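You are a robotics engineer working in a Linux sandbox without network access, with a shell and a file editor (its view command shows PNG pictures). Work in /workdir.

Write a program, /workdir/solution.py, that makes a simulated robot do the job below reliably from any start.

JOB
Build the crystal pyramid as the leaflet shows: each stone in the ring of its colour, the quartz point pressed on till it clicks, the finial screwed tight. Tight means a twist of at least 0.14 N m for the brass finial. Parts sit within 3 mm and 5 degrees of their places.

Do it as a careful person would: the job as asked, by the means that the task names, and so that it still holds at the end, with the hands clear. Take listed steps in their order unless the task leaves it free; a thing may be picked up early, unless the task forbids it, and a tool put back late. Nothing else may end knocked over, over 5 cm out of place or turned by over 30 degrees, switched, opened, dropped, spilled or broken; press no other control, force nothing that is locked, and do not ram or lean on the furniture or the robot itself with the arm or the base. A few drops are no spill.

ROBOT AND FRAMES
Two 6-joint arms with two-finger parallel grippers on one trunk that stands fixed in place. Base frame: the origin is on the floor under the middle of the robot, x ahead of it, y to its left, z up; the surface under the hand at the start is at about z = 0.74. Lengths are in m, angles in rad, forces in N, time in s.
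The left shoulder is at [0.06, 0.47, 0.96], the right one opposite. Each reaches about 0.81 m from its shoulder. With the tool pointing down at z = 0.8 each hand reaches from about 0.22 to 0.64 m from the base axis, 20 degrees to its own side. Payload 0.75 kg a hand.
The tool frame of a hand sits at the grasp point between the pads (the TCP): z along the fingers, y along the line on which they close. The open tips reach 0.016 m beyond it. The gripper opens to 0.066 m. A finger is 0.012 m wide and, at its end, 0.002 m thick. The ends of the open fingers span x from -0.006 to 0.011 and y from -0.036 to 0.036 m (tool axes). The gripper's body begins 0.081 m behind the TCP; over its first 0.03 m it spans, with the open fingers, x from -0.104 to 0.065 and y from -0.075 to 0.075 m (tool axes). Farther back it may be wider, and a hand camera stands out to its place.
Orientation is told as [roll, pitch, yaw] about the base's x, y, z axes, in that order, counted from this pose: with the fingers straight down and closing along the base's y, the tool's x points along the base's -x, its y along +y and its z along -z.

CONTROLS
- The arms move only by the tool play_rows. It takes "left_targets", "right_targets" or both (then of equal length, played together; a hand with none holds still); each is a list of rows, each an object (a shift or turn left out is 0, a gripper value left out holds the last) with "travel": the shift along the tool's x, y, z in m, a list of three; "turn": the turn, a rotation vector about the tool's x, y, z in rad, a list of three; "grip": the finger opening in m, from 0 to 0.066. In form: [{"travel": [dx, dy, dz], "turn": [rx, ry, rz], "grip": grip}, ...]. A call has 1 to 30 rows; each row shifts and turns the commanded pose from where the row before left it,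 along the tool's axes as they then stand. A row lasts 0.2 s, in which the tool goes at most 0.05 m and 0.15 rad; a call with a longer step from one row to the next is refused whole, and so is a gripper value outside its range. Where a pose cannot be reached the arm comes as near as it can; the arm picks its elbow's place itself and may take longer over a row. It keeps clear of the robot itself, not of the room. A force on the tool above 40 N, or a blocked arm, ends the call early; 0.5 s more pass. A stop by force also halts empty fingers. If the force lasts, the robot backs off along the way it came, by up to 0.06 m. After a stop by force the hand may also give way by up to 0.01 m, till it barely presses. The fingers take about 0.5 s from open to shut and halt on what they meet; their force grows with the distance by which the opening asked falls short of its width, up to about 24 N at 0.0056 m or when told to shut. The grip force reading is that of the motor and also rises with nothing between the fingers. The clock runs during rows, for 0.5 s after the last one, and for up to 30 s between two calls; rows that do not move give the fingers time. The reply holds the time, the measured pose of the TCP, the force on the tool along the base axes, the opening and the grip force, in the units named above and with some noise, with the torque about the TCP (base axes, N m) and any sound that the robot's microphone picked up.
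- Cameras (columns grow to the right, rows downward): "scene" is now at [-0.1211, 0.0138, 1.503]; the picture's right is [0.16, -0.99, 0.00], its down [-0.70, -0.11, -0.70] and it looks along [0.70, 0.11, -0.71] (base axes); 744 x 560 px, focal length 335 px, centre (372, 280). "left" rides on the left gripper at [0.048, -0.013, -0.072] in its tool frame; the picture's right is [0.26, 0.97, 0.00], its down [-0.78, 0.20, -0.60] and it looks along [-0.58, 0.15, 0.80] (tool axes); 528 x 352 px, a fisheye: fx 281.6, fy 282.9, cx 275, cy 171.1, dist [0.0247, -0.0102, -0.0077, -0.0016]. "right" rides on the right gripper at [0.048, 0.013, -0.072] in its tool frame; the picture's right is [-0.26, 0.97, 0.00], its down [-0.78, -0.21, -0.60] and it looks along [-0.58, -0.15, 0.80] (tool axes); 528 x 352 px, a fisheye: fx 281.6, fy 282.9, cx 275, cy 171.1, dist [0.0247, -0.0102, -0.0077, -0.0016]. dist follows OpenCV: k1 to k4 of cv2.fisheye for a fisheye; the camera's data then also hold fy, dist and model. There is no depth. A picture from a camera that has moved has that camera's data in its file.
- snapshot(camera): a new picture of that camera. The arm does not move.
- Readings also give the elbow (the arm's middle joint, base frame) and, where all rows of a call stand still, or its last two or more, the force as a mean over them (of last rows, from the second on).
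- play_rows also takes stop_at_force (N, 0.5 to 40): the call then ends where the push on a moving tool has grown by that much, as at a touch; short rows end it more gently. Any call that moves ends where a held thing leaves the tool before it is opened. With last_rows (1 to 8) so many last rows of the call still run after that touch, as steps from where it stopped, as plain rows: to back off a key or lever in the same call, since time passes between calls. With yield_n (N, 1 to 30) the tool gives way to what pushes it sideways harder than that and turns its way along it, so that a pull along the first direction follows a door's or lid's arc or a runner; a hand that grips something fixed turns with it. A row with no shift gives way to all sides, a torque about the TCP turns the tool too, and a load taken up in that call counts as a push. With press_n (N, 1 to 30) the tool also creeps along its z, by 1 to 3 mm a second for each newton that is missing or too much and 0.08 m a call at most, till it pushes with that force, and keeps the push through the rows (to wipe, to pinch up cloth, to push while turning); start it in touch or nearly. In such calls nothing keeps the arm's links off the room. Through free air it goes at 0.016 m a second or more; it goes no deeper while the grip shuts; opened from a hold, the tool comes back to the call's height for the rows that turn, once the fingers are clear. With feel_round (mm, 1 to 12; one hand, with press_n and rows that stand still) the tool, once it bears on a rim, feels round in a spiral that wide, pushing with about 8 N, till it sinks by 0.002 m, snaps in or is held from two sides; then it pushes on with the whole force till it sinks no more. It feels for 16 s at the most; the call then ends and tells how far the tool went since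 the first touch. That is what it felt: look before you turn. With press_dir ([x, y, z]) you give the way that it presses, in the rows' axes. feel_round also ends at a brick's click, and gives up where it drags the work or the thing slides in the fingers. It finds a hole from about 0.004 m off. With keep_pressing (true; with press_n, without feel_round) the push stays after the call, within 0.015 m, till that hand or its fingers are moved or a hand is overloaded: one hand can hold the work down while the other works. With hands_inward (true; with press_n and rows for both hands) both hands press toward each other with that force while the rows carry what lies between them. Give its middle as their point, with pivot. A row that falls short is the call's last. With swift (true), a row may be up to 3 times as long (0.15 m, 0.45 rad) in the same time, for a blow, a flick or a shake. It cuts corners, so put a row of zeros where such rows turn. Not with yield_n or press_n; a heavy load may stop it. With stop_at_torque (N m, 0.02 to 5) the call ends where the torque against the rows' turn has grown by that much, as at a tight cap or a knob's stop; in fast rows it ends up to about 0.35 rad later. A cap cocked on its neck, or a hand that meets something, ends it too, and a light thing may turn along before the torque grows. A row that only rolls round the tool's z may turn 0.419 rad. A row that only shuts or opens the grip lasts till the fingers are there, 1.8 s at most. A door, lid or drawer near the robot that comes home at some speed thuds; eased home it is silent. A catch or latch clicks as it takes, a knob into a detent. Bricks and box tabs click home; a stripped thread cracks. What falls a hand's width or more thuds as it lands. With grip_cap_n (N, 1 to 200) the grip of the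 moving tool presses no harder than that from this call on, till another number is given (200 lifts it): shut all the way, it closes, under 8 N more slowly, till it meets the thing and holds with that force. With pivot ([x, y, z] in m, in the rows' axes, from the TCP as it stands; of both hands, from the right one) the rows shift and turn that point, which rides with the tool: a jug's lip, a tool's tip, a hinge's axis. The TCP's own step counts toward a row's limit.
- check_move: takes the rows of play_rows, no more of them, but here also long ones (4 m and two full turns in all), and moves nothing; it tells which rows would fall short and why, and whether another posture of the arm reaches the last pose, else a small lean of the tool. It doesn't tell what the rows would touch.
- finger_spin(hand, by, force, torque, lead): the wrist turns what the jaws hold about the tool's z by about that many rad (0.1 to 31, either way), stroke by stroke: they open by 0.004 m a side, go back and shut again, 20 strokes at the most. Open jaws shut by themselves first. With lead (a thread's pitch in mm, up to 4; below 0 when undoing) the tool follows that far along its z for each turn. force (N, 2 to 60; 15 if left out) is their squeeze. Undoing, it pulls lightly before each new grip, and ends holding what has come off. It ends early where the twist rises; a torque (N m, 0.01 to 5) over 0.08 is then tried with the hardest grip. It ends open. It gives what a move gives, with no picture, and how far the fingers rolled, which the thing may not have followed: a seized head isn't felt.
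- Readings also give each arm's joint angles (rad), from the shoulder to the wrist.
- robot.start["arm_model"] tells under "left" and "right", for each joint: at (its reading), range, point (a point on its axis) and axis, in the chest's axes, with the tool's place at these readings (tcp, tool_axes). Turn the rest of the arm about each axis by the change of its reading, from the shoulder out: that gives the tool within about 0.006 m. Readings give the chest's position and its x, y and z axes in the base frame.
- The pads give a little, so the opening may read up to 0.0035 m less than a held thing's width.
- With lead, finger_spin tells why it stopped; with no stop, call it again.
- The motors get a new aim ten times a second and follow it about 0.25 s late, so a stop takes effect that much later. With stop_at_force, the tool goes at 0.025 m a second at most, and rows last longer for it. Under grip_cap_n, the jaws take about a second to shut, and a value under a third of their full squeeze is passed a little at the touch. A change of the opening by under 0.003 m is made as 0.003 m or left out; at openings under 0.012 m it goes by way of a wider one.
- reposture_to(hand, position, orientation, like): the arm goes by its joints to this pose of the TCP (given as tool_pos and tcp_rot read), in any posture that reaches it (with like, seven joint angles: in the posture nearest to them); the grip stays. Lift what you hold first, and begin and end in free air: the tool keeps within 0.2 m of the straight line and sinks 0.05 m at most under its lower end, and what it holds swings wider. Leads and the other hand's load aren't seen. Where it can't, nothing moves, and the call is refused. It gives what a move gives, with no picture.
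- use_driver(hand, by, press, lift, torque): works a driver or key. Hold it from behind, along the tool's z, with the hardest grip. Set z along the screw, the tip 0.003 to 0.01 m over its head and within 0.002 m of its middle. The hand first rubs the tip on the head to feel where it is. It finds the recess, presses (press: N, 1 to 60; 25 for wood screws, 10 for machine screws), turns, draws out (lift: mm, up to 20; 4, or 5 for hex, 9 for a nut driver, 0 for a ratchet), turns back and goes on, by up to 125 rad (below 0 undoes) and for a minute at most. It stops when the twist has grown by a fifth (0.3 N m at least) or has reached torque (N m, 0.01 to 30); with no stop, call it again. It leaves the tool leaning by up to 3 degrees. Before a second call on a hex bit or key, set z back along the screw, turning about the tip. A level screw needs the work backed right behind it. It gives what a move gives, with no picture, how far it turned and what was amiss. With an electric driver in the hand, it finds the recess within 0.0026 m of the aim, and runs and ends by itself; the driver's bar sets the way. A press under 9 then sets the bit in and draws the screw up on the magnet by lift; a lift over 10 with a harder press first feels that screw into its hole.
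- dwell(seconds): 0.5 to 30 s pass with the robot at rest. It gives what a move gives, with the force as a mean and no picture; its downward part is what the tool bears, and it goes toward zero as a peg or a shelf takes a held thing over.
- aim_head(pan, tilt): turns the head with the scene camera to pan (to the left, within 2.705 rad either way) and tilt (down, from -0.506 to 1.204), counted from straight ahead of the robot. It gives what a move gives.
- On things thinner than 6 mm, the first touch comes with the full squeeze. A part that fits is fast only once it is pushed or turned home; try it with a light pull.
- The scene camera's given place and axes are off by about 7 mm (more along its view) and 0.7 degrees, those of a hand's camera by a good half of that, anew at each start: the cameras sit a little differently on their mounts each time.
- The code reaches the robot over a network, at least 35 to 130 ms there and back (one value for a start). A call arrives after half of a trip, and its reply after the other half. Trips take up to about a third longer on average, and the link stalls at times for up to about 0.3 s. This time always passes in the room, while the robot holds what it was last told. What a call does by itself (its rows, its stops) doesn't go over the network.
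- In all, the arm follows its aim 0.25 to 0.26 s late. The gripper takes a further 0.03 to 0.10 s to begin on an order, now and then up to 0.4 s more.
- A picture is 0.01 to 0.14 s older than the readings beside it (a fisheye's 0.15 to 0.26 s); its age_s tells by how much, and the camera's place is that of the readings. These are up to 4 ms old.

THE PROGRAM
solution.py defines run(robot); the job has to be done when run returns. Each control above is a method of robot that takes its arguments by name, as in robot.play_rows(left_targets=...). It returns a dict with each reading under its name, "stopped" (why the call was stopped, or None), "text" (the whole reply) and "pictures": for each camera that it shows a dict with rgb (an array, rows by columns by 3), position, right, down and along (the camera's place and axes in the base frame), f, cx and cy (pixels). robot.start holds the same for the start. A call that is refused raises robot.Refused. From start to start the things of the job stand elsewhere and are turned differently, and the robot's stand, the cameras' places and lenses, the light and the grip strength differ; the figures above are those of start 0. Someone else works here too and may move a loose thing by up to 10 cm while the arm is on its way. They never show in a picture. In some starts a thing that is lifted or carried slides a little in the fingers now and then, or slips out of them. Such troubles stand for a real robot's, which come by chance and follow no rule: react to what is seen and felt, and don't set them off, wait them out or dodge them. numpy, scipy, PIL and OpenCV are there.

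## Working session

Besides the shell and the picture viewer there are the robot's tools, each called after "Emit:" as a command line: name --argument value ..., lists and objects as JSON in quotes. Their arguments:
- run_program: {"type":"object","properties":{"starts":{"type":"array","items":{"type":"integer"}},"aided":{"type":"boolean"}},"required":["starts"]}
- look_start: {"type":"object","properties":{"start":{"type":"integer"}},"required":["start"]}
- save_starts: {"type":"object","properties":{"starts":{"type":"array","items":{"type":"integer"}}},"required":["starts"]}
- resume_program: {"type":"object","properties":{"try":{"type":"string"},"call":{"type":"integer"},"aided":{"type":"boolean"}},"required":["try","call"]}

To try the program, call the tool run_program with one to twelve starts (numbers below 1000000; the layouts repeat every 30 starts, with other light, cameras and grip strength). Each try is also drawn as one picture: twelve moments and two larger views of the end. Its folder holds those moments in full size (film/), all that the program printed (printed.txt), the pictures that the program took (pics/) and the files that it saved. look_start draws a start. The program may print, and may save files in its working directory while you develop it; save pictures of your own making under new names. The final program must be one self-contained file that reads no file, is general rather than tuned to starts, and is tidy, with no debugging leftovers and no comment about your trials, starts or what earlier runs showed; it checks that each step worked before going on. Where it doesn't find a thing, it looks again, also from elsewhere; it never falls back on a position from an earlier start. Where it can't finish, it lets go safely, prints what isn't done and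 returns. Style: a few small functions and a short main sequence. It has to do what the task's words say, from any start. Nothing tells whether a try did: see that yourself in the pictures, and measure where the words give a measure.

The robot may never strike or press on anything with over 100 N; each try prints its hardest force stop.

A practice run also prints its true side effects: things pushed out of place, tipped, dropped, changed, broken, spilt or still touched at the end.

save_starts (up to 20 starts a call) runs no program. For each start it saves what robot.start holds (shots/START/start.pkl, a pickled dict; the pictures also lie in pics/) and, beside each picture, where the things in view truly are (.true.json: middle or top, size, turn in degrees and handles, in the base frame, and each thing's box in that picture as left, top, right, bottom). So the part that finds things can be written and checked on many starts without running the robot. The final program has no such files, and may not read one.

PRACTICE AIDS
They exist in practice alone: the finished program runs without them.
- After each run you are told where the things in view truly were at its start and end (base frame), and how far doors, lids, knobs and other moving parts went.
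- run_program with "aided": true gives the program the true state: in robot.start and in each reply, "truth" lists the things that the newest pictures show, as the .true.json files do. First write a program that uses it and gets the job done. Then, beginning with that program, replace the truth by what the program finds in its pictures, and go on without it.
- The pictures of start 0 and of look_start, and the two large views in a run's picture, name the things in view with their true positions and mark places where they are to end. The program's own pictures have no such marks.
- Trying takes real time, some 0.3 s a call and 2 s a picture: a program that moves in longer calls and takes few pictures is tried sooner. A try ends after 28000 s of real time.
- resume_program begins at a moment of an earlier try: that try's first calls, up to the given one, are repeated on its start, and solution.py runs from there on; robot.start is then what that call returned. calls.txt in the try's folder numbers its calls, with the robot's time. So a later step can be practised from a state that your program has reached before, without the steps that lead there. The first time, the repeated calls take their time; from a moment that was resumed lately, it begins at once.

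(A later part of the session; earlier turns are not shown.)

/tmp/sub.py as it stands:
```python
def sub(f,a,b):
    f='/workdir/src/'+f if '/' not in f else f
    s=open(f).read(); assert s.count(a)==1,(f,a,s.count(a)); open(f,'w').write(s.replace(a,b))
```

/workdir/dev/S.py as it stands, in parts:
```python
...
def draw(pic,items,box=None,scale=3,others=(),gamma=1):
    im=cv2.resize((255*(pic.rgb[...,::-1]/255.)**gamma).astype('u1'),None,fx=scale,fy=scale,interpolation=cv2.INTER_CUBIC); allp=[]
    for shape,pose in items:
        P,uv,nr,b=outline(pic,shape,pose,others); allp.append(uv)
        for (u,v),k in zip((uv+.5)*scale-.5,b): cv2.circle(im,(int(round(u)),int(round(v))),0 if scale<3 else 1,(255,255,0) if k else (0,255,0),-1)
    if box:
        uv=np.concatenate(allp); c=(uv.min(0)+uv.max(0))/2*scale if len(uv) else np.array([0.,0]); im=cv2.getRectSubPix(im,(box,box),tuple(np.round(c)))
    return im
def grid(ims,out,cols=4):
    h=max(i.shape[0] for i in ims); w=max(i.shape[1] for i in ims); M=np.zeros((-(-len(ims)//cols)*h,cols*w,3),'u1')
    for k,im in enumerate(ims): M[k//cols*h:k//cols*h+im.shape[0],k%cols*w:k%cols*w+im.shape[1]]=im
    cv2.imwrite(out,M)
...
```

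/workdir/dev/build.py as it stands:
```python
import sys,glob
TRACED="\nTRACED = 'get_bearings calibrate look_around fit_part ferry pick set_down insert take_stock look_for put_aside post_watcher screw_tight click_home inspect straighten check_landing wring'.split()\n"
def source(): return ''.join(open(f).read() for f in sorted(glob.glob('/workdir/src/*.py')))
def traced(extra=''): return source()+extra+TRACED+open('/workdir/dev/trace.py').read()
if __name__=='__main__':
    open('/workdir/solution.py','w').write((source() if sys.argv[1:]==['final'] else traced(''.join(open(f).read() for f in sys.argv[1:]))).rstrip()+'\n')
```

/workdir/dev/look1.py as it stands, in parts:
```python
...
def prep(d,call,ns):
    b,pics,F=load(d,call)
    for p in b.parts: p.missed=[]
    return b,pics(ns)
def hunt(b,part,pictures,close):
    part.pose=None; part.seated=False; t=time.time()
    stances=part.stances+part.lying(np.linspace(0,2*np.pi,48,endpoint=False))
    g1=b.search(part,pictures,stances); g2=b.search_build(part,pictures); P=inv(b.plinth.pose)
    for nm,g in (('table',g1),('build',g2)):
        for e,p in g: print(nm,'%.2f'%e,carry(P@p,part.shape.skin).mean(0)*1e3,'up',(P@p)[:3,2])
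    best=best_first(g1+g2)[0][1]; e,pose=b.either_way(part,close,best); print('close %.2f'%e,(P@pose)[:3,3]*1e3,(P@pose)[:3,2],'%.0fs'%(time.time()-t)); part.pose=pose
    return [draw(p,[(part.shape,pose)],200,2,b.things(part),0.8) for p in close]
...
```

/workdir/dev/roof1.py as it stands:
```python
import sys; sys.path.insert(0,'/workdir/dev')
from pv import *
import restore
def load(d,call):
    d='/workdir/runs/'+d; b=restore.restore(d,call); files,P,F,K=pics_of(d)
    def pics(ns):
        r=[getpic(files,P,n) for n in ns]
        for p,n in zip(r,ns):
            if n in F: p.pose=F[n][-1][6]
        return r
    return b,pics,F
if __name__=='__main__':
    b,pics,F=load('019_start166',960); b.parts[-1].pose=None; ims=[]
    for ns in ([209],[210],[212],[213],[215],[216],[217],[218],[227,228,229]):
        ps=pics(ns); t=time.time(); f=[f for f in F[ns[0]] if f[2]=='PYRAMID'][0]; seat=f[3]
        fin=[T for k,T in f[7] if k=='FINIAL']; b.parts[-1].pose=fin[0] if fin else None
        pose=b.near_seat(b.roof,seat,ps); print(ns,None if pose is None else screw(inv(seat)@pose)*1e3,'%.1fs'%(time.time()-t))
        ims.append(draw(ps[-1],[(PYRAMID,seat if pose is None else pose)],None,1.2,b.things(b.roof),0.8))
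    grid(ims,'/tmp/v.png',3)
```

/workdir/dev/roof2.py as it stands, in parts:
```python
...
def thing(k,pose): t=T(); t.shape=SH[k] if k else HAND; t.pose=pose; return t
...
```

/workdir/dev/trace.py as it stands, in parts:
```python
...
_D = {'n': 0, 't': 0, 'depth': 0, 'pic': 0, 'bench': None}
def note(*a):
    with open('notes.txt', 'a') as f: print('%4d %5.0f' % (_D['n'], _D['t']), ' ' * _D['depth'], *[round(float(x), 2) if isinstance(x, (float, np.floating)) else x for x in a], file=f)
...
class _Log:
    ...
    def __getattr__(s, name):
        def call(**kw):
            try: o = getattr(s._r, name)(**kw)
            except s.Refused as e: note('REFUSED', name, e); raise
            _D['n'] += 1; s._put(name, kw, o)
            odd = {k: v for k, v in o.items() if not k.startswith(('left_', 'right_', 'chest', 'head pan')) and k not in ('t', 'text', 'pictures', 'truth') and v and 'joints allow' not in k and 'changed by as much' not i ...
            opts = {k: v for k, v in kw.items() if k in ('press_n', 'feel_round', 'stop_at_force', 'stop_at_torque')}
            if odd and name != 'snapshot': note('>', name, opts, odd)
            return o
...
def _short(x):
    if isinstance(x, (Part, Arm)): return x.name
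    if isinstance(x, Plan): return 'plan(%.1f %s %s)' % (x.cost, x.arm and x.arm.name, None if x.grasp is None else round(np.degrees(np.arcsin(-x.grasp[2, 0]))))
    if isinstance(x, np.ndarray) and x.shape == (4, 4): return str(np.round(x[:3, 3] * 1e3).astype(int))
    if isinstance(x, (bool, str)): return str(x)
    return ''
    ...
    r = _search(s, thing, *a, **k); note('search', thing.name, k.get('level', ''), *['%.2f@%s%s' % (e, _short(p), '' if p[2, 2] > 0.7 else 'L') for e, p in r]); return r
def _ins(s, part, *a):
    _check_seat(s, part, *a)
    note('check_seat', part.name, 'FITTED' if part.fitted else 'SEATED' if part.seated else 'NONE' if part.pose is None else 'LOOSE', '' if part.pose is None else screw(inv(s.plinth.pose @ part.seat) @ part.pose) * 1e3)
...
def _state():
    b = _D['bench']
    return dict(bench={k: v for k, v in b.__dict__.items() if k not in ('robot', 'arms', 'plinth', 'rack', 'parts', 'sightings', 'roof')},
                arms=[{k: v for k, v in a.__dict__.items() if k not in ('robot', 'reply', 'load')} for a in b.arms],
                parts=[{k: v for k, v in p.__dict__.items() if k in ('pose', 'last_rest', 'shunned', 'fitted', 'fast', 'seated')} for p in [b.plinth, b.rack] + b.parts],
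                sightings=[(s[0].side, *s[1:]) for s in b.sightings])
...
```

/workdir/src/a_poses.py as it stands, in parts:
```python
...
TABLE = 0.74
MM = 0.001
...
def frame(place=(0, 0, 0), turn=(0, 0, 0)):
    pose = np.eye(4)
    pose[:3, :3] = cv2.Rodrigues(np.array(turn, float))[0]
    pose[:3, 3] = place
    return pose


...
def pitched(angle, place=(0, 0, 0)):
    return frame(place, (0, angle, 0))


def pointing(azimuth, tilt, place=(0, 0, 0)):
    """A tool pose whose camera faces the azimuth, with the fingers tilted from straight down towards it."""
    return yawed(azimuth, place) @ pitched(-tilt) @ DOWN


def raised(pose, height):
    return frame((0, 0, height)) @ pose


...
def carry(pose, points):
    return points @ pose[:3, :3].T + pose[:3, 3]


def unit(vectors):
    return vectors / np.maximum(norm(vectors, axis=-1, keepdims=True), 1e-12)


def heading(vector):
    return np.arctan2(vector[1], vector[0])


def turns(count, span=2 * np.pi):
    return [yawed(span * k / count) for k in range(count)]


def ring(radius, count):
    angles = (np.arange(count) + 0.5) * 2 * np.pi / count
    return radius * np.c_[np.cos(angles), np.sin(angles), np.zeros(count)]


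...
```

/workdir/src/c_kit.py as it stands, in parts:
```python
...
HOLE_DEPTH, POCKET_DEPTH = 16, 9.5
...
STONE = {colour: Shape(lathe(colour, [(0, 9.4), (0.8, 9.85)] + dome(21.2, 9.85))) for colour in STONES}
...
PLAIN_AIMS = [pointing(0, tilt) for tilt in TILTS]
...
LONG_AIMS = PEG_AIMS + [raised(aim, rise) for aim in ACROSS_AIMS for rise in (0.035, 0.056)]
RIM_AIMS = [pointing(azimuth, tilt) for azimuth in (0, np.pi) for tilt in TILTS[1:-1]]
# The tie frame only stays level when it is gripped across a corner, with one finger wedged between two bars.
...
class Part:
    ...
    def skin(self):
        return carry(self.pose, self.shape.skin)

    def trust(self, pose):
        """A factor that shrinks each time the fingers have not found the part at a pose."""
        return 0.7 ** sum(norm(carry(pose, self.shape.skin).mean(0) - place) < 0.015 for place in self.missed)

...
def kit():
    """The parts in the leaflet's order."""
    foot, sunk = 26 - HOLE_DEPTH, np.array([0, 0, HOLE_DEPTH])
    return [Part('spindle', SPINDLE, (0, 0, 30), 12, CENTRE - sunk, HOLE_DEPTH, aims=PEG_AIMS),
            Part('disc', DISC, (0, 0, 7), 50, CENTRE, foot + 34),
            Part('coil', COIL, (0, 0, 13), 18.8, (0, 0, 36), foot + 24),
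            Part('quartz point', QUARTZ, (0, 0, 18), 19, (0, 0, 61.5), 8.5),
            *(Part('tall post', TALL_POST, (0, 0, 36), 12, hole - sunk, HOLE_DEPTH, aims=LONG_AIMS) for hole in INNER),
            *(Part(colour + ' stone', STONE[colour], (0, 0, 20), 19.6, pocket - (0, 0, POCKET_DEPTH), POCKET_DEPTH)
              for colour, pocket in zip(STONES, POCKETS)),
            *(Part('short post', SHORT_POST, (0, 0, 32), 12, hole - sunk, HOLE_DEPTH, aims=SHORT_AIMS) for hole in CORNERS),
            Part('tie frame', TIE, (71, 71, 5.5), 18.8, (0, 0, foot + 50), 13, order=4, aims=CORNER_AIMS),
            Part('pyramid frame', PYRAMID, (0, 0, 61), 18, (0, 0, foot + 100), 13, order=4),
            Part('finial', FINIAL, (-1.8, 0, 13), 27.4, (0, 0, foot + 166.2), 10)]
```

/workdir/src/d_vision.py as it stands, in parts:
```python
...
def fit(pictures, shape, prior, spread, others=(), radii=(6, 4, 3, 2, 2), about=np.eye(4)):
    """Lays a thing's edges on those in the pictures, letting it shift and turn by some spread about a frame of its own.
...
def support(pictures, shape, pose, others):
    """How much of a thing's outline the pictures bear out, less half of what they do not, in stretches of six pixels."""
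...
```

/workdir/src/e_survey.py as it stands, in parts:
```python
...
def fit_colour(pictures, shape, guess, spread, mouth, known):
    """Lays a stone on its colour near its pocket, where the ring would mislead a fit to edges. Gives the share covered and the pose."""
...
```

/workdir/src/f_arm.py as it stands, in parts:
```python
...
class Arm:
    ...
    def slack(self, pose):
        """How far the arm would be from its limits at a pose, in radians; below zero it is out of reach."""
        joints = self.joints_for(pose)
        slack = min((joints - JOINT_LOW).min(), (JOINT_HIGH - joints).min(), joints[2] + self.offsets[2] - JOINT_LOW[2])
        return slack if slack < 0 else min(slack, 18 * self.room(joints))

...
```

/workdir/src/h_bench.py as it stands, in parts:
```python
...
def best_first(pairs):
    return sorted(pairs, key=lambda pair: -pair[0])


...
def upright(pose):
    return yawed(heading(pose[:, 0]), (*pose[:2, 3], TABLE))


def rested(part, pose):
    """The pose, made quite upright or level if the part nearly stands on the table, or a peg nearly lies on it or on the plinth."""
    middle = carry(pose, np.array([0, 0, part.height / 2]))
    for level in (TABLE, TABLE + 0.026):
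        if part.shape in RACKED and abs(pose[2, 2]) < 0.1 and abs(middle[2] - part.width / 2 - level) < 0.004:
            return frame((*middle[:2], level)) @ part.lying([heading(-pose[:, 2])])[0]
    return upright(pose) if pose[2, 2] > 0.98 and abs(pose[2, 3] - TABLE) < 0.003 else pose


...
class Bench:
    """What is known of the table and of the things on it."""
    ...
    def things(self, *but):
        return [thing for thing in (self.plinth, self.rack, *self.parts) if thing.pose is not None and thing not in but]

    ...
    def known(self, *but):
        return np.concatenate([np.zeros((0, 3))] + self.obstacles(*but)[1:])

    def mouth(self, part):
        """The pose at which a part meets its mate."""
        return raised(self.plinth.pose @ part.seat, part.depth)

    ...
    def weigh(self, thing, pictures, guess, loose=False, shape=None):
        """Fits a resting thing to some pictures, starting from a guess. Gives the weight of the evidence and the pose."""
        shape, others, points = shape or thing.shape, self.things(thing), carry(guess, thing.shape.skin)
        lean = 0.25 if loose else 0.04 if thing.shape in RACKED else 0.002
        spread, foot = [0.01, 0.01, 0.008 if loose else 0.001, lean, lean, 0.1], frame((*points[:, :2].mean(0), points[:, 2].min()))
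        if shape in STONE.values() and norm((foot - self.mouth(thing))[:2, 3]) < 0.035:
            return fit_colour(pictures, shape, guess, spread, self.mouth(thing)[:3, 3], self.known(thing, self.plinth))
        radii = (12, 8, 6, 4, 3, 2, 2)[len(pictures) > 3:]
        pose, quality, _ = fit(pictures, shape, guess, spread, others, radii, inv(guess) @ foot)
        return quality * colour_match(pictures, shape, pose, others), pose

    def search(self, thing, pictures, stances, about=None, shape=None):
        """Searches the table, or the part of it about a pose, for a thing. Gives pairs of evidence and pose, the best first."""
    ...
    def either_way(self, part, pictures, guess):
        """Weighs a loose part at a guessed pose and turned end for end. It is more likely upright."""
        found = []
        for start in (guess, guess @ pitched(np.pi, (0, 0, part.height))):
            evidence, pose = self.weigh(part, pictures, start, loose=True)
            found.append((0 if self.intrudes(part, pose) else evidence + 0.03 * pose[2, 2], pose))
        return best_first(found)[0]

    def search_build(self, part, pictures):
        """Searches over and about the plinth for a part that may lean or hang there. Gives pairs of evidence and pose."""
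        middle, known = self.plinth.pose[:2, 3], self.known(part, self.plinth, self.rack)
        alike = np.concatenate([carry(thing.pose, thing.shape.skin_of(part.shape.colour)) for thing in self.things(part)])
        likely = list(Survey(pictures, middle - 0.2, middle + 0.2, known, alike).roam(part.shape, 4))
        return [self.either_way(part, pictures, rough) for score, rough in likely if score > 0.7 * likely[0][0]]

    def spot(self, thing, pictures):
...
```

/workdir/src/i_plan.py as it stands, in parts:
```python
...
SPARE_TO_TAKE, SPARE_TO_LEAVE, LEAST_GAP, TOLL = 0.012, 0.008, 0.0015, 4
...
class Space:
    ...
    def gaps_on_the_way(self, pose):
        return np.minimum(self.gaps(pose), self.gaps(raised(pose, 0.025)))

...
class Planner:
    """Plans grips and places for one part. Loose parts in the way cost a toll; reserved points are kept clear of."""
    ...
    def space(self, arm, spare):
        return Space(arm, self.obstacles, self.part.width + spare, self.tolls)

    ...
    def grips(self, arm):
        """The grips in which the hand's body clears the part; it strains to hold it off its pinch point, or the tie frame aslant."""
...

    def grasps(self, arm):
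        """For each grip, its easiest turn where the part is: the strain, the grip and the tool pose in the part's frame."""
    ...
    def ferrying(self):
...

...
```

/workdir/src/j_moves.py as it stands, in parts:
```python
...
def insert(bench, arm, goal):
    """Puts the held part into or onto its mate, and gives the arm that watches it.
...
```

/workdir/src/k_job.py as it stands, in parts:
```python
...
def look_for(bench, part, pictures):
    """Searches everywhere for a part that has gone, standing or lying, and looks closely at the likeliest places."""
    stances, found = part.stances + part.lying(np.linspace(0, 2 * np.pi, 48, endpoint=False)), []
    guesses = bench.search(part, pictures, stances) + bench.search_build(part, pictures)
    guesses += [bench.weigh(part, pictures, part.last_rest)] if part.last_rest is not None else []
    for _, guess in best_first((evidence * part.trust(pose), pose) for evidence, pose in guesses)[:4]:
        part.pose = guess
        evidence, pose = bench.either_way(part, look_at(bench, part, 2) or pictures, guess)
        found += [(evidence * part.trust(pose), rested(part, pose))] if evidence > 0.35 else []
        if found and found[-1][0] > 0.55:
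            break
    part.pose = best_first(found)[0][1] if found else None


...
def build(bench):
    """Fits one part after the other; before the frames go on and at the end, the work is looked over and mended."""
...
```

```bash
cd /workdir; cat dev/pv.py; cat dev/restore.py; cat dev/S.py; ls dev; ls runs | tail -14
```

```text
"""pv.py run numbers... : draws traced fits on the hand pictures"""
import sys; sys.path.insert(0,'/workdir/dev')
from S import *
SH={k:v for k,v in globals().items() if isinstance(v,Shape)}; SH.update(STONE)
def pics_of(d):
    K=kept(d); files=sorted(f for f in glob.glob(d+'/pics/*.png') if 'scene' not in f and not f.split('/')[-1].startswith('000'))
    files.sort(key=lambda f:int(f.split('/')[-1].split('_')[0]))
    P={k[1]:k for k in K if k[0]=='pic'}; F={}
    for k in K:
        if k[0]=='fit': F.setdefault(k[1],[]).append(k)
    return files,P,F,K
def getpic(files,P,n,classify=True):
    _,num,call,side,pose,mount,opening,mat,joints=P[n]; p=Picture(loadpic(files[n-1]),pose,mount,opening); p.joints=joints; p.side=side
    if mat is not None and classify: p.classify(mat)
    return p
if __name__=='__main__':
    d='/workdir/runs/'+sys.argv[1]; files,P,F,K=pics_of(d); ims=[]; opts=dict(a.split('=') for a in sys.argv[2:] if '=' in a)
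    sc=float(opts.get('s',1.5)); box=int(opts.get('box',0))
    for n in [int(a) for a in sys.argv[2:] if '=' not in a]:
        p=getpic(files,P,n,False); last={}
        for f in F.get(n,[]):
            if f[2] not in last or f[5]>last[f[2]][5]-0.02: last[f[2]]=f
            p.pose=f[6]
        items=[(SH[k],f[4]) for k,f in last.items() if not(box and k=='PLINTH' and len(last)>1)]
        im=draw(p,[] if 'raw' in opts and not box else items,box or None,sc,gamma=float(opts.get('g',0.8))); cv2.putText(im,str(n),(5,18),0,0.6,(0,255,255),2); ims.append(im)
    grid(ims,'/tmp/v.png',int(opts.get('c',2)))
import sys; sys.path.insert(0,'/workdir/dev')
from S import *
import dry
def restore(d,call):
    K=[k for k in kept(d) if k[0]=='state']; k=[k for k in K if k[1]<=call][-1]; st=k[4]; print(k[1:4])
    r=dry.R(); r.start=readlog(d)[0][3]; b=Bench(r); b.__dict__.update(st['bench'])
    for a,x in zip(b.arms,st['arms']): a.__dict__.update(x)
    for p,x in zip([b.plinth,b.rack]+b.parts,st['parts']):
        p.__dict__.update(x)
        if 'seated' not in x: p.seated=p.fitted
    return b
if __name__=='__main__':
    b=restore('/workdir/runs/015_start92',454)
    p=[p for p in b.parts if not p.fitted][0]; print(p.name, inv(b.plinth.pose)@p.pose*1e3, b.plinth.pose[:3,3])
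    P=Planner(b,p); arm=b.arms[0]; sp=P.space(arm,SPARE_TO_TAKE)
    names=['clutter']+[t.name for t in b.things(p)]+['table']
    for extra,grip in P.grips(arm):
        best=[]
        for t in turns(24):
            pose=p.pose@t@grip
            if abs(pose[2,1])>0.35 or pose[2,2]>-0.5: continue
            g=sp.gaps_on_the_way(pose); best.append((round(g.min()*1e3,1),names[g.argmin()],round(arm.slack(pose),2)))
        print(round(np.degrees(np.arcsin(-grip[2,0]))),round(extra,1),best)
    dry.topview(b,out='/tmp/v.png')
import glob as _g, pickle, json, sys, time
for _f in sorted(_g.glob('/workdir/src/*.py')): exec(compile(open(_f).read(),_f,'exec'))
np.set_printoptions(precision=2,suppress=True,linewidth=200)
glob=_g
def loadpic(f):
    f=f[:-4] if f.endswith('.png') else f
    p=json.load(open(f+'.json')); p['rgb']=cv2.imread(f+'.png')[...,::-1].copy(); return p
def campose(p):
    T=np.eye(4); T[:3,:3]=Rotation.from_matrix(np.array([p['right'],p['down'],p['along']]).T).as_matrix(); T[:3,3]=p['position']; return T
def draw(pic,items,box=None,scale=3,others=(),gamma=1):
    im=cv2.resize((255*(pic.rgb[...,::-1]/255.)**gamma).astype('u1'),None,fx=scale,fy=scale,interpolation=cv2.INTER_CUBIC); allp=[]
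    for shape,pose in items:
        P,uv,nr,b=outline(pic,shape,pose,others); allp.append(uv)
        for (u,v),k in zip((uv+.5)*scale-.5,b): cv2.circle(im,(int(round(u)),int(round(v))),0 if scale<3 else 1,(255,255,0) if k else (0,255,0),-1)
    if box:
        uv=np.concatenate(allp); c=(uv.min(0)+uv.max(0))/2*scale if len(uv) else np.array([0.,0]); im=cv2.getRectSubPix(im,(box,box),tuple(np.round(c)))
    return im
def grid(ims,out,cols=4):
    h=max(i.shape[0] for i in ims); w=max(i.shape[1] for i in ims); M=np.zeros((-(-len(ims)//cols)*h,cols*w,3),'u1')
    for k,im in enumerate(ims): M[k//cols*h:k//cols*h+im.shape[0],k%cols*w:k%cols*w+im.shape[1]]=im
    cv2.imwrite(out,M)
def readlog(d):
    out=[]
    with open(d+'/log.pkl','rb') as f:
        while True:
            try: out.append(pickle.load(f))
            except EOFError: return out
def kept(d):
    out=[]
    with open(d+'/keep.pkl','rb') as f:
        while True:
            try: out.append(pickle.load(f))
            except EOFError: return out
S.py
ba.pkl
ba_finger.py
ba_plinth.py
base0.py
base1.py
build.py
cal10.pkl
dims.py
dry.py
ds10.py
ds7.py
entered.py
exp2.py
exp3.py
finger.pkl
found10.pkl
held.py
held_eval.py
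ins.py
kin.py
land.py
lay.pkl
lay10.pkl
lay22.pkl
lay30.pkl
logwrap.py
look1.py
m.sh
mont.py
n.sh
ov.py
plot.py
pv.py
qcol.py
restore.py
resume.py
rivals.py
roam_test.py
roof1.py
roof2.py
rv.py
sag.py
seat_eval.py
seatv.py
sil.py
sil2.py
sil3.py
sil4.py
sil5.py
sil6.py
slips.py
st1.py
stone_set.py
sub.py
ties.py
top.py
trace.py
traits.pkl
truth.py
views.py
vis0.py
wr.py
x_bear.py
x_probe.py
x_screw.py
x_tie.py
018_start154
018_start157
019_start127
019_start139
019_start149
019_start159
019_start163
019_start166
019_start170
019_start178
019_start180
019_start181
019_start182
019_start185
```

```bash
cd /workdir; cat > dev/look2.py <<'E'
import sys; sys.path.insert(0,'/workdir/dev')
from look1 import *
ims=[]
for d,call,ns in (('019_start185',513,range(111,122)),('019_start185',662,range(158,169)),('019_start127',408,range(82,93))):
    b,ps=prep(d,call,ns); part=[p for p in b.parts if p.name.startswith('purple')][0]
    ims+=hunt(b,part,ps,ps[-3:]); print(Planner(b,part,TOLL).ferrying()[:2])
grid(ims,'/tmp/v.png',3)
E
time python3 dev/look2.py 2>&1 | tail -40
```

```text
(512, 'take_stock', '')
table 0.00 [151.56 329.57  17.18] up [-0. -0.  1.]
table 0.00 [-14.26 327.12  19.14] up [-0.  0.  1.]
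build 0.96 [-53.64   1.76  36.26] up [0.68 0.2  0.71]
build 0.96 [-53.36   1.5   36.66] up [0.55 0.17 0.82]
close 0.96 [-63.24  -1.8   23.31] [0.58 0.19 0.79] 20s
(np.float64(7.31710703045991), <S.Arm object at 0x7f89b0b7b8c0>)
(660, 'take_stock', '')
table 0.00 [152.37 330.18  17.44] up [ 0. -0.  1.]
build 0.91 [-45.51  -9.89  38.07] up [-0.79  0.61  0.01]
build 0.86 [-44.97 -10.94  39.2 ] up [-0.78  0.32  0.54]
close 0.91 [-31.9  -19.87  37.62] [-0.81  0.59  0.03] 15s
(np.float64(10.406561426456227), <S.Arm object at 0x7f89b0394690>)
(407, 'take_stock', '')
table 0.00 [ 290.85 -102.52   16.36] up [-0. -0.  1.]
table 0.00 [304.93  58.34  18.1 ] up [-0. -0.  1.]
build 0.90 [-62.24  -7.13  35.35] up [-0.2  -0.83  0.53]
build 0.90 [-62.3  -7.3  35.1] up [-0.2  -0.81  0.55]
close 0.93 [-58.97   5.3   25.17] [-0.18 -0.76  0.63] 17s
(inf, None)
real	1m0.019s
user	1m0.028s
sys	0m0.628s
```

View /tmp/v.png

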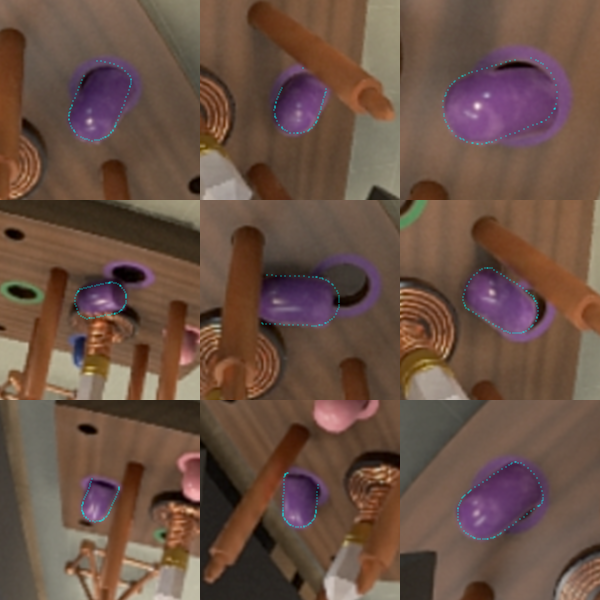

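```bash
cd /workdir; cat > dev/look3.py <<'E'
import sys; sys.path.insert(0,'/workdir/dev')
from look1 import *
b,ps=prep('019_start127',408,range(82,93)); p=[p for p in b.parts if p.name.startswith('purple')][0]
Pl=b.plinth.pose; print(Pl[:3,3],np.degrees(heading(Pl[:,0])))
for lean in (0.89,0.5):
  d=unit(np.array([-0.18,-0.76,0])); p.seated=False
  R=frame((0,0,0),np.cross((0,0,1),d)*lean); mid=np.array([-62.3,-7.3,35.1])*MM
  R[:3,3]=mid-R[:3,:3]@p.shape.skin.mean(0); p.pose=Pl@R; print(R[:3,3]*1e3)
  P=Planner(b,p,TOLL); arm=b.arms[0]; sp=P.space(arm,SPARE_TO_TAKE)
  names=['clutter']+[t.name for t in b.things(p)]+['table']
  for extra,grip in P.grips(arm):
    best=[]
    for t in turns(24):
        pose=p.pose@t@grip
        if abs(pose[2,1])>0.35 or pose[2,2]>-0.5: continue
        g=sp.gaps_on_the_way(pose); best.append((round(float(g.min()*1e3),1),names[g.argmin()][:6],round(float(arm.slack(pose)),2)))
    print(round(np.degrees(np.arcsin(-grip[2,0]))),round(extra,1),sorted(best)[::-1][:5])
  print([ (round(c,1)) for c,_,_ in P.grasps(arm)], P.ferrying()[:2])
E
python3 dev/look3.py 2>&1 | tail -40
```

```text
(407, 'take_stock', '')
[0.31 0.12 0.74] 0.9646592291386776
[-59.26   5.52  24.43]
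-90 0.0 [(-8.0, 'tall p', 0.05), (-9.6, 'tall p', -0.36), (-10.1, 'tall p', 0.5)]
-45 0.0 [(-9.3, 'tall p', 0.37), (-10.0, 'tall p', 0.28), (-10.1, 'tall p', 0.09)]
-30 0.0 [(-9.8, 'tall p', 0.3), (-10.2, 'tall p', -0.05), (-10.3, 'tall p', 0.19)]
-20 0.0 [(-9.9, 'tall p', 0.19), (-10.1, 'tall p', -0.22), (-10.5, 'tall p', 0.05)]
-10 0.0 [(-9.4, 'tall p', 0.0), (-10.0, 'tall p', -0.43), (-10.5, 'tall p', -0.15)]
0 0.0 [(-8.3, 'tall p', -0.14), (-8.6, 'tall p', -0.71), (-10.5, 'tall p', -0.4), (-10.5, 'tall p', -0.44), (-10.7, 'clutte', -0.52)]
10 0.0 [(-9.4, 'tall p', -0.49), (-10.2, 'tall p', -0.47), (-10.5, 'tall p', -0.25)]
20 0.0 [(-9.9, 'tall p', -0.32), (-10.1, 'tall p', -0.25), (-10.5, 'tall p', -0.14)]
30 0.0 [(-9.8, 'tall p', 0.03), (-10.0, 'tall p', -0.08), (-10.2, 'tall p', -0.04)]
40 0.0 [(-9.4, 'tall p', 0.38), (-10.0, 'tall p', 0.26), (-10.2, 'tall p', 0.06)]
52 0.0 [(-2.4, 'tall p', 0.11), (-6.6, 'tall p', 0.43), (-6.8, 'tall p', 0.31)]
90 0.0 [(-8.0, 'tall p', 0.03), (-9.3, 'quartz', 0.49), (-9.6, 'tall p', -0.37)]
[] (inf, None)
[-60.43   0.61  20.23]
-90 0.0 []
-45 0.0 [(2.1, 'tall p', 0.29), (-2.5, 'tall p', -0.15), (-4.8, 'tall p', 0.09), (-7.4, 'quartz', 0.41), (-8.2, 'clutte', -0.39)]
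-30 0.0 [(2.7, 'plinth', -0.01), (-2.1, 'clutte', -0.17), (-2.3, 'tall p', 0.2), (-7.9, 'tall p', 0.29), (-9.0, 'clutte', -0.63)]
-20 0.0 [(0.7, 'clutte', -0.12), (-5.7, 'tall p', -0.06), (-9.0, 'tall p', 0.14), (-9.4, 'tall p', -0.12), (-9.9, 'tall p', 0.25)]
-10 0.0 [(-8.9, 'tall p', -0.2), (-9.4, 'tall p', -0.21), (-9.6, 'tall p', -0.08), (-9.8, 'tall p', 0.15), (-9.8, 'tall p', 0.1)]
0 0.0 [(-8.1, 'tall p', -0.07), (-8.5, 'tall p', -0.3), (-9.4, 'tall p', -0.19), (-9.4, 'tall p', -0.21), (-9.6, 'tall p', -0.06)]
10 0.0 [(-3.5, 'tall p', -0.35), (-7.5, 'tall p', -0.19), (-8.1, 'tall p', -0.28), (-9.4, 'tall p', -0.18), (-9.6, 'tall p', -0.08)]
20 0.0 [(0.7, 'clutte', -0.13), (0.1, 'tall p', -0.56), (-3.8, 'tall p', 0.03), (-4.6, 'tall p', -0.42), (-8.7, 'tall p', -0.27)]
30 0.0 [(2.7, 'plinth', 0.01), (0.1, 'tall p', 0.19), (-0.7, 'clutte', -0.17), (-6.5, 'tall p', 0.3), (-8.6, 'tall p', 0.03)]
40 0.0 [(-0.1, 'tall p', 0.17), (-0.2, 'tall p', 0.31), (-2.0, 'tall p', -0.06), (-3.0, 'clutte', -0.3), (-6.9, 'tall p', 0.57)]
52 0.0 [(-4.6, 'tall p', 0.19), (-6.1, 'tall p', -0.05), (-7.4, 'quartz', 0.44), (-9.3, 'tall p', -0.0), (-9.9, 'clutte', -0.5)]
90 0.0 []
[np.float64(8.0)] (np.float64(11.289298939859005), <S.Arm object at 0x7fa7ec14b770>)
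```

```bash
cd /workdir; cat > dev/look3.py <<'E'
import sys; sys.path.insert(0,'/workdir/dev')
from look1 import *
b,ps=prep('019_start127',408,range(82,83))
Pl=b.plinth.pose
for p in b.parts[8:12]:
  old=p.pose,p.seated; p.shunned=[]
  for lean in (0,0.25,0.52):
    out=[]
    for d in ring(1,8):
      p.seated=False
      true=b.mouth(p)@frame((0,0,-0.0047),np.cross((0,0,1),d)*0.52); top=carry(true,p.pinch)
      R=frame((0,0,0),Pl[:3,:3]@np.cross((0,0,1),d)*lean); R[:3,3]=top-R[:3,:3]@p.pinch; p.pose=R
      P=Planner(b,p,TOLL); g=[c for a in b.arms[:1] for c,_,_ in P.grasps(a)]
      out.append('%d:%.0f'%(len(g),min(g+[99])))
    print(p.name,lean,out)
  p.pose,p.seated=old
E
python3 dev/look3.py 2>&1 | tail -40
```

```text
(407, 'take_stock', '')
blue stone 0 ['10:2', '10:2', '10:4', '5:5', '5:5', '10:3', '10:2', '10:2']
blue stone 0.25 ['8:2', '9:3', '10:3', '3:5', '3:6', '10:3', '10:3', '10:2']
blue stone 0.52 ['7:3', '5:5', '8:4', '1:7', '0:99', '10:4', '3:5', '7:4']
pink stone 0 ['10:3', '10:2', '10:2', '10:2', '10:3', '5:4', '5:4', '10:3']
pink stone 0.25 ['10:3', '9:2', '10:3', '10:3', '10:3', '3:5', '3:4', '10:3']
pink stone 0.52 ['4:5', '7:3', '6:3', '4:5', '9:5', '0:99', '0:99', '10:4']
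purple stone 0 ['0:99', '10:4', '3:3', '3:3', '3:3', '4:3', '6:4', '1:18']
purple stone 0.25 ['0:99', '7:4', '7:5', '5:4', '5:4', '7:4', '7:5', '2:11']
purple stone 0.52 ['0:99', '7:5', '1:7', '3:5', '3:6', '1:9', '7:5', '0:99']
green stone 0 ['10:4', '5:7', '5:7', '8:4', '9:3', '8:3', '9:2', '10:2']
green stone 0.25 ['10:4', '2:7', '3:6', '9:4', '8:3', '6:3', '8:3', '9:4']
green stone 0.52 ['10:5', '1:8', '0:99', '10:4', '3:5', '7:3', '7:3', '3:5']
```

```bash
cd /workdir; cat > dev/look3.py <<'E'
import sys; sys.path.insert(0,'/workdir/dev')
from look1 import *
b,ps=prep('019_start185',662,range(158,169)); p=[p for p in b.parts if p.name.startswith('purple')][0]; p.seated=False; p.pose=None
Pl=b.plinth.pose; d=unit(np.array([-0.81,0.59,0])); R=frame(np.array([-31.9,-19.87,37.6])*MM,np.cross((0,0,1),d)*np.pi/2)
ims=[]
for close in (ps[-3:],ps[-2:],ps[-3::2],ps[-3:-1]):
 for g in (Pl@R, Pl@R@pitched(np.pi,(0,0,p.height))):
  e,pose=b.weigh(p,close,g,loose=True); 
  f=fit(close,p.shape,pose,[0.002]*3+[0.1]*3,b.things(p),(4,3,2,2),frame(p.shape.skin.mean(0)))
  print('%.3f'%e,(inv(Pl)@pose)[:3,3]*1e3,(inv(Pl)@pose)[:3,2],support(close,p.shape,pose,b.things(p)),'%.2f'%f[1],support(close,p.shape,f[0],b.things(p)))
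  if len(close)==3: ims+=[draw(q,[(p.shape,pose)],300,4,b.things(p),0.8) for q in close]
grid(ims,'/tmp/v.png',3)
E
python3 dev/look3.py 2>&1 | tail -40
```

```text
(660, 'take_stock', '')
0.911 [-32.12 -20.52  38.88] [-0.79  0.62 -0.  ] 27.5 0.51 28.0
0.918 [-52.85  -3.34  36.88] [ 0.77 -0.64  0.04] 33.0 0.63 38.5
0.932 [-31.69 -20.89  38.78] [-0.79  0.61  0.02] 20.5 0.56 24.0
0.939 [-54.57  -6.44  42.21] [ 0.86 -0.47 -0.22] 22.0 0.62 25.5
0.882 [-32.02 -19.88  37.17] [-0.8   0.59  0.04] 23.5 0.56 20.0
0.891 [-54.96  -5.43  39.43] [ 0.85 -0.5  -0.14] 14.5 0.62 21.0
0.881 [-30.94 -19.29  36.14] [-0.82  0.56  0.1 ] 17.0 0.48 16.0
0.885 [-52.58  -3.54  36.86] [ 0.76 -0.65  0.08] 22.0 0.65 20.0
```

View /tmp/v.png

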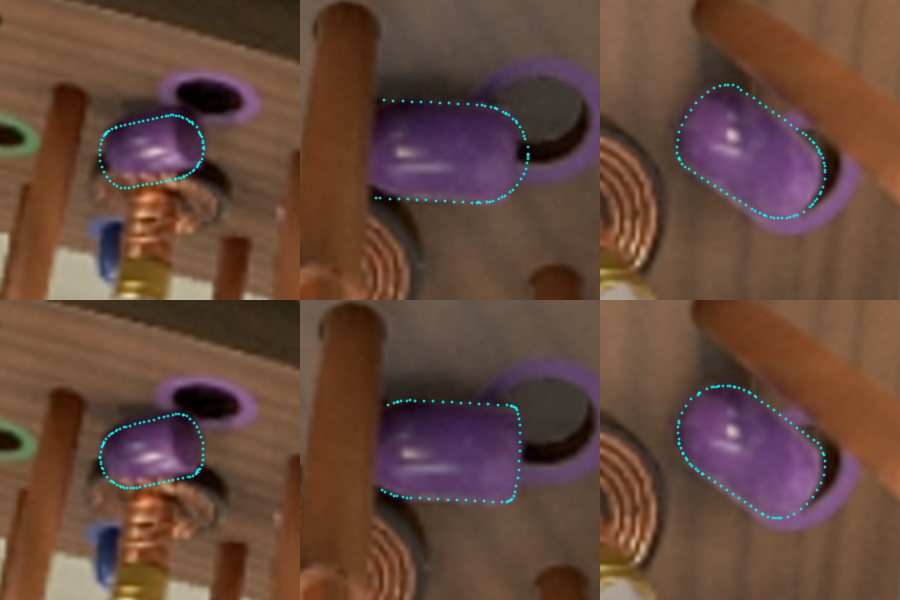

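```bash
cd /workdir; cat dev/sub.py; cat > /tmp/e.py <<'E'
import sys; sys.path.insert(0,'/workdir/dev')
from sub import sub
sub('h_bench.py','''            return fit_colour(pictures, shape, guess, spread, self.mouth(thing)[:3, 3], self.known(thing, self.plinth))
''','''            share, pose = fit_colour(pictures, shape, guess, spread, self.mouth(thing)[:3, 3], self.known(thing, self.plinth))
            return share * (1 + fit(pictures, shape, pose, [0.002] * 3 + [0.1] * 3, others, (4, 3, 2, 2))[1]) / 2, pose
''')
sub('h_bench.py','''    """The pose, made quite upright or level if the part nearly stands on the table, or a peg nearly lies on it or on the plinth."""
''','''    """The pose, made quite upright or level if the part nearly stands on the table, or a peg nearly lies on it or on the plinth.

    A stone that leans in its pocket is gripped as if it stood.
    """
''')
sub('h_bench.py','''    return upright(pose) if pose[2, 2] > 0.98 and abs(pose[2, 3] - TABLE) < 0.003 else pose
''','''    if pose[2, 2] > 0.98 and abs(pose[2, 3] - TABLE) < 0.003:
        return upright(pose)
    return frame(carry(pose, part.pinch) - part.pinch) if part.shape in STONE.values() and pose[2, 2] > 0.5 else pose
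''')
sub('h_bench.py','''        return [self.either_way(part, pictures, rough) for score, rough in likely if score > 0.7 * likely[0][0]]
''','''        return best_first(self.either_way(part, pictures, rough) for score, rough in likely if score > 0.7 * likely[0][0])
''')
sub('k_job.py','''    guesses = bench.search(part, pictures, stances) + bench.search_build(part, pictures)
''','''    guesses = bench.search(part, pictures, stances)[:3] + bench.search_build(part, pictures)[:2]
''')
sub('k_job.py','''    for _, guess in best_first((evidence * part.trust(pose), pose) for evidence, pose in guesses)[:4]:
''','''    for _, guess in best_first((evidence * part.trust(pose), pose) for evidence, pose in guesses if evidence > 0.08):
''')
E
python3 /tmp/e.py; cat > dev/look3.py <<'E'
import sys; sys.path.insert(0,'/workdir/dev')
from look1 import *
ims=[]
for d,call,ns in (('019_start185',513,range(111,122)),('019_start185',662,range(158,169)),('019_start127',408,range(82,93))):
    b,ps=prep(d,call,ns); part=[p for p in b.parts if p.name.startswith('purple')][0]
    hunt(b,part,ps,ps[-3:]); part.pose=rested(part,part.pose); print(Planner(b,part,TOLL).ferrying()[0]); p0=part.pose
    for q in ps[-3:]:
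        e,pose=b.weigh(part,[q],p0); print('  single %.2f'%e,(pose-p0)[:3,3]*1e3); ims.append(draw(q,[(part.shape,pose)],200,2,b.things(part),0.8))
    e,pose=b.weigh(part,ps,p0); print('  all %.2f'%e,(pose-p0)[:3,3]*1e3)
grid(ims,'/tmp/v.png',3)
E
python3 dev/look3.py 2>&1 | tail -40
```

```text
def sub(f,a,b):
    f='/workdir/src/'+f if '/' not in f else f
    s=open(f).read(); assert s.count(a)==1,(f,a,s.count(a)); open(f,'w').write(s.replace(a,b))
(512, 'take_stock', '')
table 0.00 [151.56 329.57  17.18] up [-0. -0.  1.]
table 0.00 [-14.26 327.12  19.14] up [-0.  0.  1.]
build 0.85 [-53.36   1.5   36.66] up [0.55 0.17 0.82]
build 0.85 [-53.64   1.76  36.26] up [0.68 0.2  0.71]
close 0.87 [-63.24  -1.8   23.31] [0.58 0.19 0.79] 17s
8.565137275866226
  single 0.41 [-3.09  3.27  1.45]
  single 0.48 [-5.06  2.12  0.04]
  single 0.58 [-3.56  8.26  0.01]
  all 0.49 [-3.31  7.99  0.56]
(660, 'take_stock', '')
table 0.00 [152.37 330.18  17.44] up [ 0. -0.  1.]
build 0.77 [-39.85 -13.58  37.29] up [ 0.77 -0.64  0.04]
build 0.69 [-44.97 -10.94  39.2 ] up [-0.78  0.32  0.54]
close 0.76 [-52.73  -2.88  36.62] [ 0.77 -0.64  0.05] 20s
inf
  single 0.66 [-1.2   0.96 -0.09]
  single 0.77 [-0.43  0.17  0.7 ]
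  single 0.76 [-0.18 -0.05  0.42]
  all 0.77 [ 0.07 -0.01 -0.02]
(407, 'take_stock', '')
table 0.00 [ 290.85 -102.52   16.36] up [-0. -0.  1.]
table 0.00 [304.93  58.34  18.1 ] up [-0. -0.  1.]
build 0.75 [-62.3  -7.3  35.1] up [-0.2  -0.81  0.55]
build 0.74 [-62.24  -7.13  35.35] up [-0.2  -0.83  0.53]
close 0.84 [-58.97   5.3   25.17] [-0.18 -0.76  0.63] 16s
5.248761647757738
  single 0.65 [0.64 9.72 1.86]
  single 0.58 [4.9  6.16 1.47]
  single 0.48 [ 2.21 13.15 -0.14]
  all 0.53 [-0.08  1.05  0.62]
```

```bash
cd /workdir; cat > /tmp/e.py <<'E'
import sys; sys.path.insert(0,'/workdir/dev')
from sub import sub
sub('h_bench.py','''    A stone that leans in its pocket is gripped as if it stood.
''','''    A stone whose foot is hidden in its pocket seems to lean more than it can.
''')
sub('h_bench.py','''    if pose[2, 2] > 0.98 and abs(pose[2, 3] - TABLE) < 0.003:
        return upright(pose)
    return frame(carry(pose, part.pinch) - part.pinch) if part.shape in STONE.values() and pose[2, 2] > 0.5 else pose
''','''    if part.shape in STONE.values() and 0.5 < pose[2, 2] < np.cos(0.42):
        return frame(carry(pose, part.pinch), 0.42 * unit(np.cross((0, 0, 1), pose[:3, 2]))) @ frame(-part.pinch)
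    return upright(pose) if pose[2, 2] > 0.98 and abs(pose[2, 3] - TABLE) < 0.003 else pose
''')
sub('c_kit.py','''RIM_AIMS =''','''STONE_AIMS = PLAIN_AIMS + [raised(pointing(0, tilt), rise) for tilt in np.radians([-90, -68, 68, 90]) for rise in (-0.004, -0.01)]
RIM_AIMS =''')
sub('c_kit.py','''pocket - (0, 0, POCKET_DEPTH), POCKET_DEPTH)''','''pocket - (0, 0, POCKET_DEPTH), POCKET_DEPTH, aims=STONE_AIMS)''')
E
python3 /tmp/e.py; python3 dev/look3.py 2>&1 | tail -40
```

```text
(512, 'take_stock', '')
table 0.00 [151.56 329.57  17.18] up [-0. -0.  1.]
table 0.00 [-14.26 327.12  19.14] up [-0.  0.  1.]
build 0.85 [-53.36   1.5   36.66] up [0.55 0.17 0.82]
build 0.85 [-53.64   1.76  36.26] up [0.68 0.2  0.71]
close 0.87 [-63.24  -1.8   23.31] [0.58 0.19 0.79] 18s
11.046422443740058
  single 0.71 [-0.88  0.75  1.88]
  single 0.68 [ 0.56 -0.56 -0.53]
  single 0.72 [-0.87  1.05  1.14]
  all 0.75 [-0.57  0.55  1.06]
(660, 'take_stock', '')
table 0.00 [152.37 330.18  17.44] up [ 0. -0.  1.]
build 0.77 [-39.85 -13.58  37.29] up [ 0.77 -0.64  0.04]
build 0.69 [-44.97 -10.94  39.2 ] up [-0.78  0.32  0.54]
close 0.76 [-52.73  -2.88  36.62] [ 0.77 -0.64  0.05] 17s
inf
  single 0.66 [-1.2   0.96 -0.09]
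  single 0.77 [-0.43  0.17  0.7 ]
  single 0.76 [-0.18 -0.05  0.42]
  all 0.77 [ 0.07 -0.01 -0.02]
(407, 'take_stock', '')
table 0.00 [ 290.85 -102.52   16.36] up [-0. -0.  1.]
table 0.00 [304.93  58.34  18.1 ] up [-0. -0.  1.]
build 0.75 [-62.3  -7.3  35.1] up [-0.2  -0.81  0.55]
build 0.74 [-62.24  -7.13  35.35] up [-0.2  -0.83  0.53]
close 0.84 [-58.97   5.3   25.17] [-0.18 -0.76  0.63] 16s
8.89632115640595
  single 0.63 [0.09 5.7  2.05]
  single 0.67 [3.65 4.05 3.29]
  single 0.76 [0.31 2.89 2.49]
  all 0.70 [0.05 1.86 1.3 ]
```

```bash
cd /workdir; cat > dev/look4.py <<'E'
import sys; sys.path.insert(0,'/workdir/dev')
from look1 import *
b,ps=prep('019_start185',662,range(158,159)); p=[p for p in b.parts if p.name.startswith('purple')][0]; p.seated=False
Pl=b.plinth.pose; d=unit(np.array([0.77,-0.64,0])); p.pose=Pl@frame(np.array([-52.73,-2.88,36.62])*MM,np.cross((0,0,1),d)*1.52)
P=Planner(b,p,TOLL); arm=b.arms[0]; sp=P.space(arm,SPARE_TO_TAKE)
names=['clutter']+[t.name for t in b.things(p)]+['table']
for extra,grip in P.grips(arm):
    best=[]
    for t in turns(24):
        pose=p.pose@t@grip
        if abs(pose[2,1])>0.35 or pose[2,2]>-0.5: continue
        g=sp.gaps_on_the_way(pose); best.append((round(float(g.min()*1e3),1),names[g.argmin()][:6],round(float(arm.slack(pose)),2)))
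    print(round(np.degrees(np.arcsin(-grip[2,0]))),round(extra,1),sorted(best)[::-1][:5])
E
python3 dev/look4.py 2>&1 | tail -40
```

```text
(660, 'take_stock', '')
-90 0.0 [(-6.1, 'quartz', 0.33), (-8.8, 'tall p', 0.53), (-10.1, 'tall p', 0.69)]
-45 0.0 [(-15.0, 'tall p', 0.29), (-15.4, 'tall p', 0.36), (-15.5, 'tall p', 0.47)]
-30 0.0 [(-9.9, 'tall p', 0.29), (-9.9, 'tall p', 0.26), (-10.0, 'tall p', 0.05)]
-20 0.0 []
-10 0.0 []
0 0.0 []
10 0.0 []
20 0.0 []
30 0.0 [(-9.0, 'tall p', 0.09), (-9.2, 'tall p', 0.1), (-9.8, 'tall p', 0.09)]
40 0.0 [(-15.2, 'tall p', 0.31), (-15.3, 'tall p', 0.2), (-15.3, 'tall p', 0.12)]
52 0.0 [(-7.6, 'quartz', 0.18), (-12.2, 'tall p', 0.4), (-12.9, 'tall p', 0.4)]
90 0.0 [(-5.3, 'quartz', 0.34), (-8.4, 'tall p', 0.53), (-9.6, 'quartz', 0.69)]
-90 0.2 [(-5.3, 'quartz', 0.33), (-8.5, 'tall p', 0.53), (-9.6, 'quartz', 0.69)]
-90 0.4 [(-2.2, 'quartz', 0.33), (-5.5, 'tall p', 0.53), (-7.5, 'tall p', 0.7)]
-68 0.2 [(-7.6, 'quartz', 0.57), (-10.2, 'quartz', 0.63), (-15.1, 'tall p', 0.48)]
-68 0.4 [(-8.3, 'quartz', 0.56), (-10.2, 'quartz', 0.63), (-15.2, 'tall p', 0.48)]
68 0.2 [(-7.6, 'quartz', 0.56), (-10.2, 'quartz', 0.63), (-13.0, 'tall p', 0.48)]
68 0.4 [(-7.6, 'quartz', 0.56), (-10.2, 'quartz', 0.63), (-15.2, 'tall p', 0.48)]
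90 0.2 [(-2.2, 'quartz', 0.33), (-5.5, 'tall p', 0.53), (-9.0, 'tall p', 0.69)]
90 0.4 [(0.5, 'tall p', 0.33), (-7.6, 'tall p', 0.53), (-8.8, 'tall p', 0.7)]
```

```bash
cd /workdir; python3 - <<'E'
import sys; sys.path.insert(0,'/workdir/dev')
from sub import sub
sub('/workdir/dev/build.py','straighten check_landing wring','straighten check_landing wring look_at_seat take_off')
sub('/workdir/dev/trace.py',"'shunned', 'fitted'","'shunned', 'missed', 'fitted'")
sub('/workdir/dev/trace.py',"""            try: o = getattr(s._r, name)(**kw)
""","""            if _D['t'] > 3600: raise RuntimeError('sim time cap')
            try: o = getattr(s._r, name)(**kw)
""")
sub('/workdir/dev/trace.py',"""def _ins(s, part, *a):""","""_search_build = Bench.search_build
def _sb(s, thing, *a, **k):
    r = _search_build(s, thing, *a, **k); note('search_build', thing.name, *['%.2f@%s up%.2f' % (e, _short(p), p[2, 2]) for e, p in r]); return r
Bench.search_build = _sb
def _ins(s, part, *a):""")
E
cat dev/dry.py | head -90
```

```text
import sys; sys.path.insert(0,'/workdir/dev')
from S import *
class R: pass
def mk(L,offsets=None):
    r=R(); r.start=readlog('/workdir/runs/010_start30')[0][3]; b=Bench(r); b.mat,b.clutter,poses=L[:3]
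    c=b.clutter; b.clutter=np.r_[OWN_BODY,c[c[:,0]>0.2]]; b.arms[0].left_bound=max(b.mat[2,1]+0.27,0.6)
    for t,p in zip([b.plinth,b.rack]+b.parts,poses): t.pose=p
    if len(L)>3:
        for a,o in zip(b.arms,L[3]): a.offsets=o
    return b
def tilt(plan): return '%d%s'%(round(np.degrees(np.arcsin(-plan.grasp[2,0]))),'' )
def clear(b,P,plan,route,out):
    parts,res=P.in_the_way(plan,route)
    for p in parts: out.append('<'+p.name[:3]); fer(b,p,out,res); out[-1]+='>'
def fer(b,p,out,res=()):
    P=Planner(b,p,np.inf if res else 4,res); f=P.ferrying()
    if not f.arm: out.append('F-INF'+str(p.pose[:2,3])); return False
    clear(b,P,f,[f.goal],out) if not res else 0
    out.append('F%s%.1f/%s'%(f.arm.name[0],f.cost,tilt(f))); p.pose=f.goal; return True
def dry(b):
    P=Planner(b,b.plinth,4); pl=P.sliding(b.arms[0]); out=[]
    if pl.arm: clear(b,P,pl,pl.goal[3:],out); b.put(b.plinth,pl.goal[-1]); out.append('S%.1f/%s'%(pl.cost,tilt(pl)))
    else: out.append('NOSLIDE')
    out.append('r=%.2f %s'%(norm((b.plinth.pose[:3,3]-shoulder(1))[:2]),b.plinth.pose[:2,3]))
    for p in b.parts:
        out.append('|'+p.name[:2]); ideal=Planner(b,p).seating(True).cost
        for patience in (4.5,6,8,50):
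            pl=Planner(b,p).seating()
            if pl.cost<ideal+patience or not fer(b,p,out): break
        out.append('%s%.1f/%s'%('R' if pl.arm and pl.arm.side<0 else '',pl.cost,tilt(pl) if pl.arm else '')); p.fitted=p.seated=True; b.put(b.plinth,b.plinth.pose)
    return ' '.join(out).replace(' |','|')
def topview(b,extra=(),out=None,sc=900):
    im=np.full((int(.75*sc),int(1.3*sc),3),255,'u1'); f=lambda P:np.c_[(0.7-P[:,1])*sc,(0.85-P[:,0])*sc].astype(int)
    cv2.polylines(im,[f(b.mat)],True,(0,160,0),1)
    for s in (1,-1):
        for r in (0.48,0.58): cv2.circle(im,tuple(f(shoulder(s)[None])[0].tolist()),int(r*sc),(220,220,220),1)
    for P,c in [(b.clutter,(120,120,120))]+[(t.skin,(0,0,200) if t in b.parts else (0,90,150)) for t in b.things()]+[(e,(255,120,0)) for e in extra]:
        for u,v in f(P): cv2.circle(im,(int(u),int(v)),0,c,-1)
    for t in b.parts:
        if t.pose is not None and t.shape not in RACKED: cv2.putText(im,t.name[:3],tuple(f(t.pose[None,:3,3])[0].tolist()),0,0.45,(0,0,0),1)
    if out: cv2.imwrite(out,im)
    return im
if __name__=='__main__':
    LAY=pickle.load(open(sys.argv[1],'rb')); keys=list(LAY)[int(sys.argv[2])::2] if len(sys.argv)==3 else [k for k in LAY if str(k%30) in sys.argv[3:]][int(sys.argv[2])::2]
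    for s in keys: t0=time.time(); print(s%30,dry(mk(LAY[s])),round(time.time()-t0),flush=True)
```

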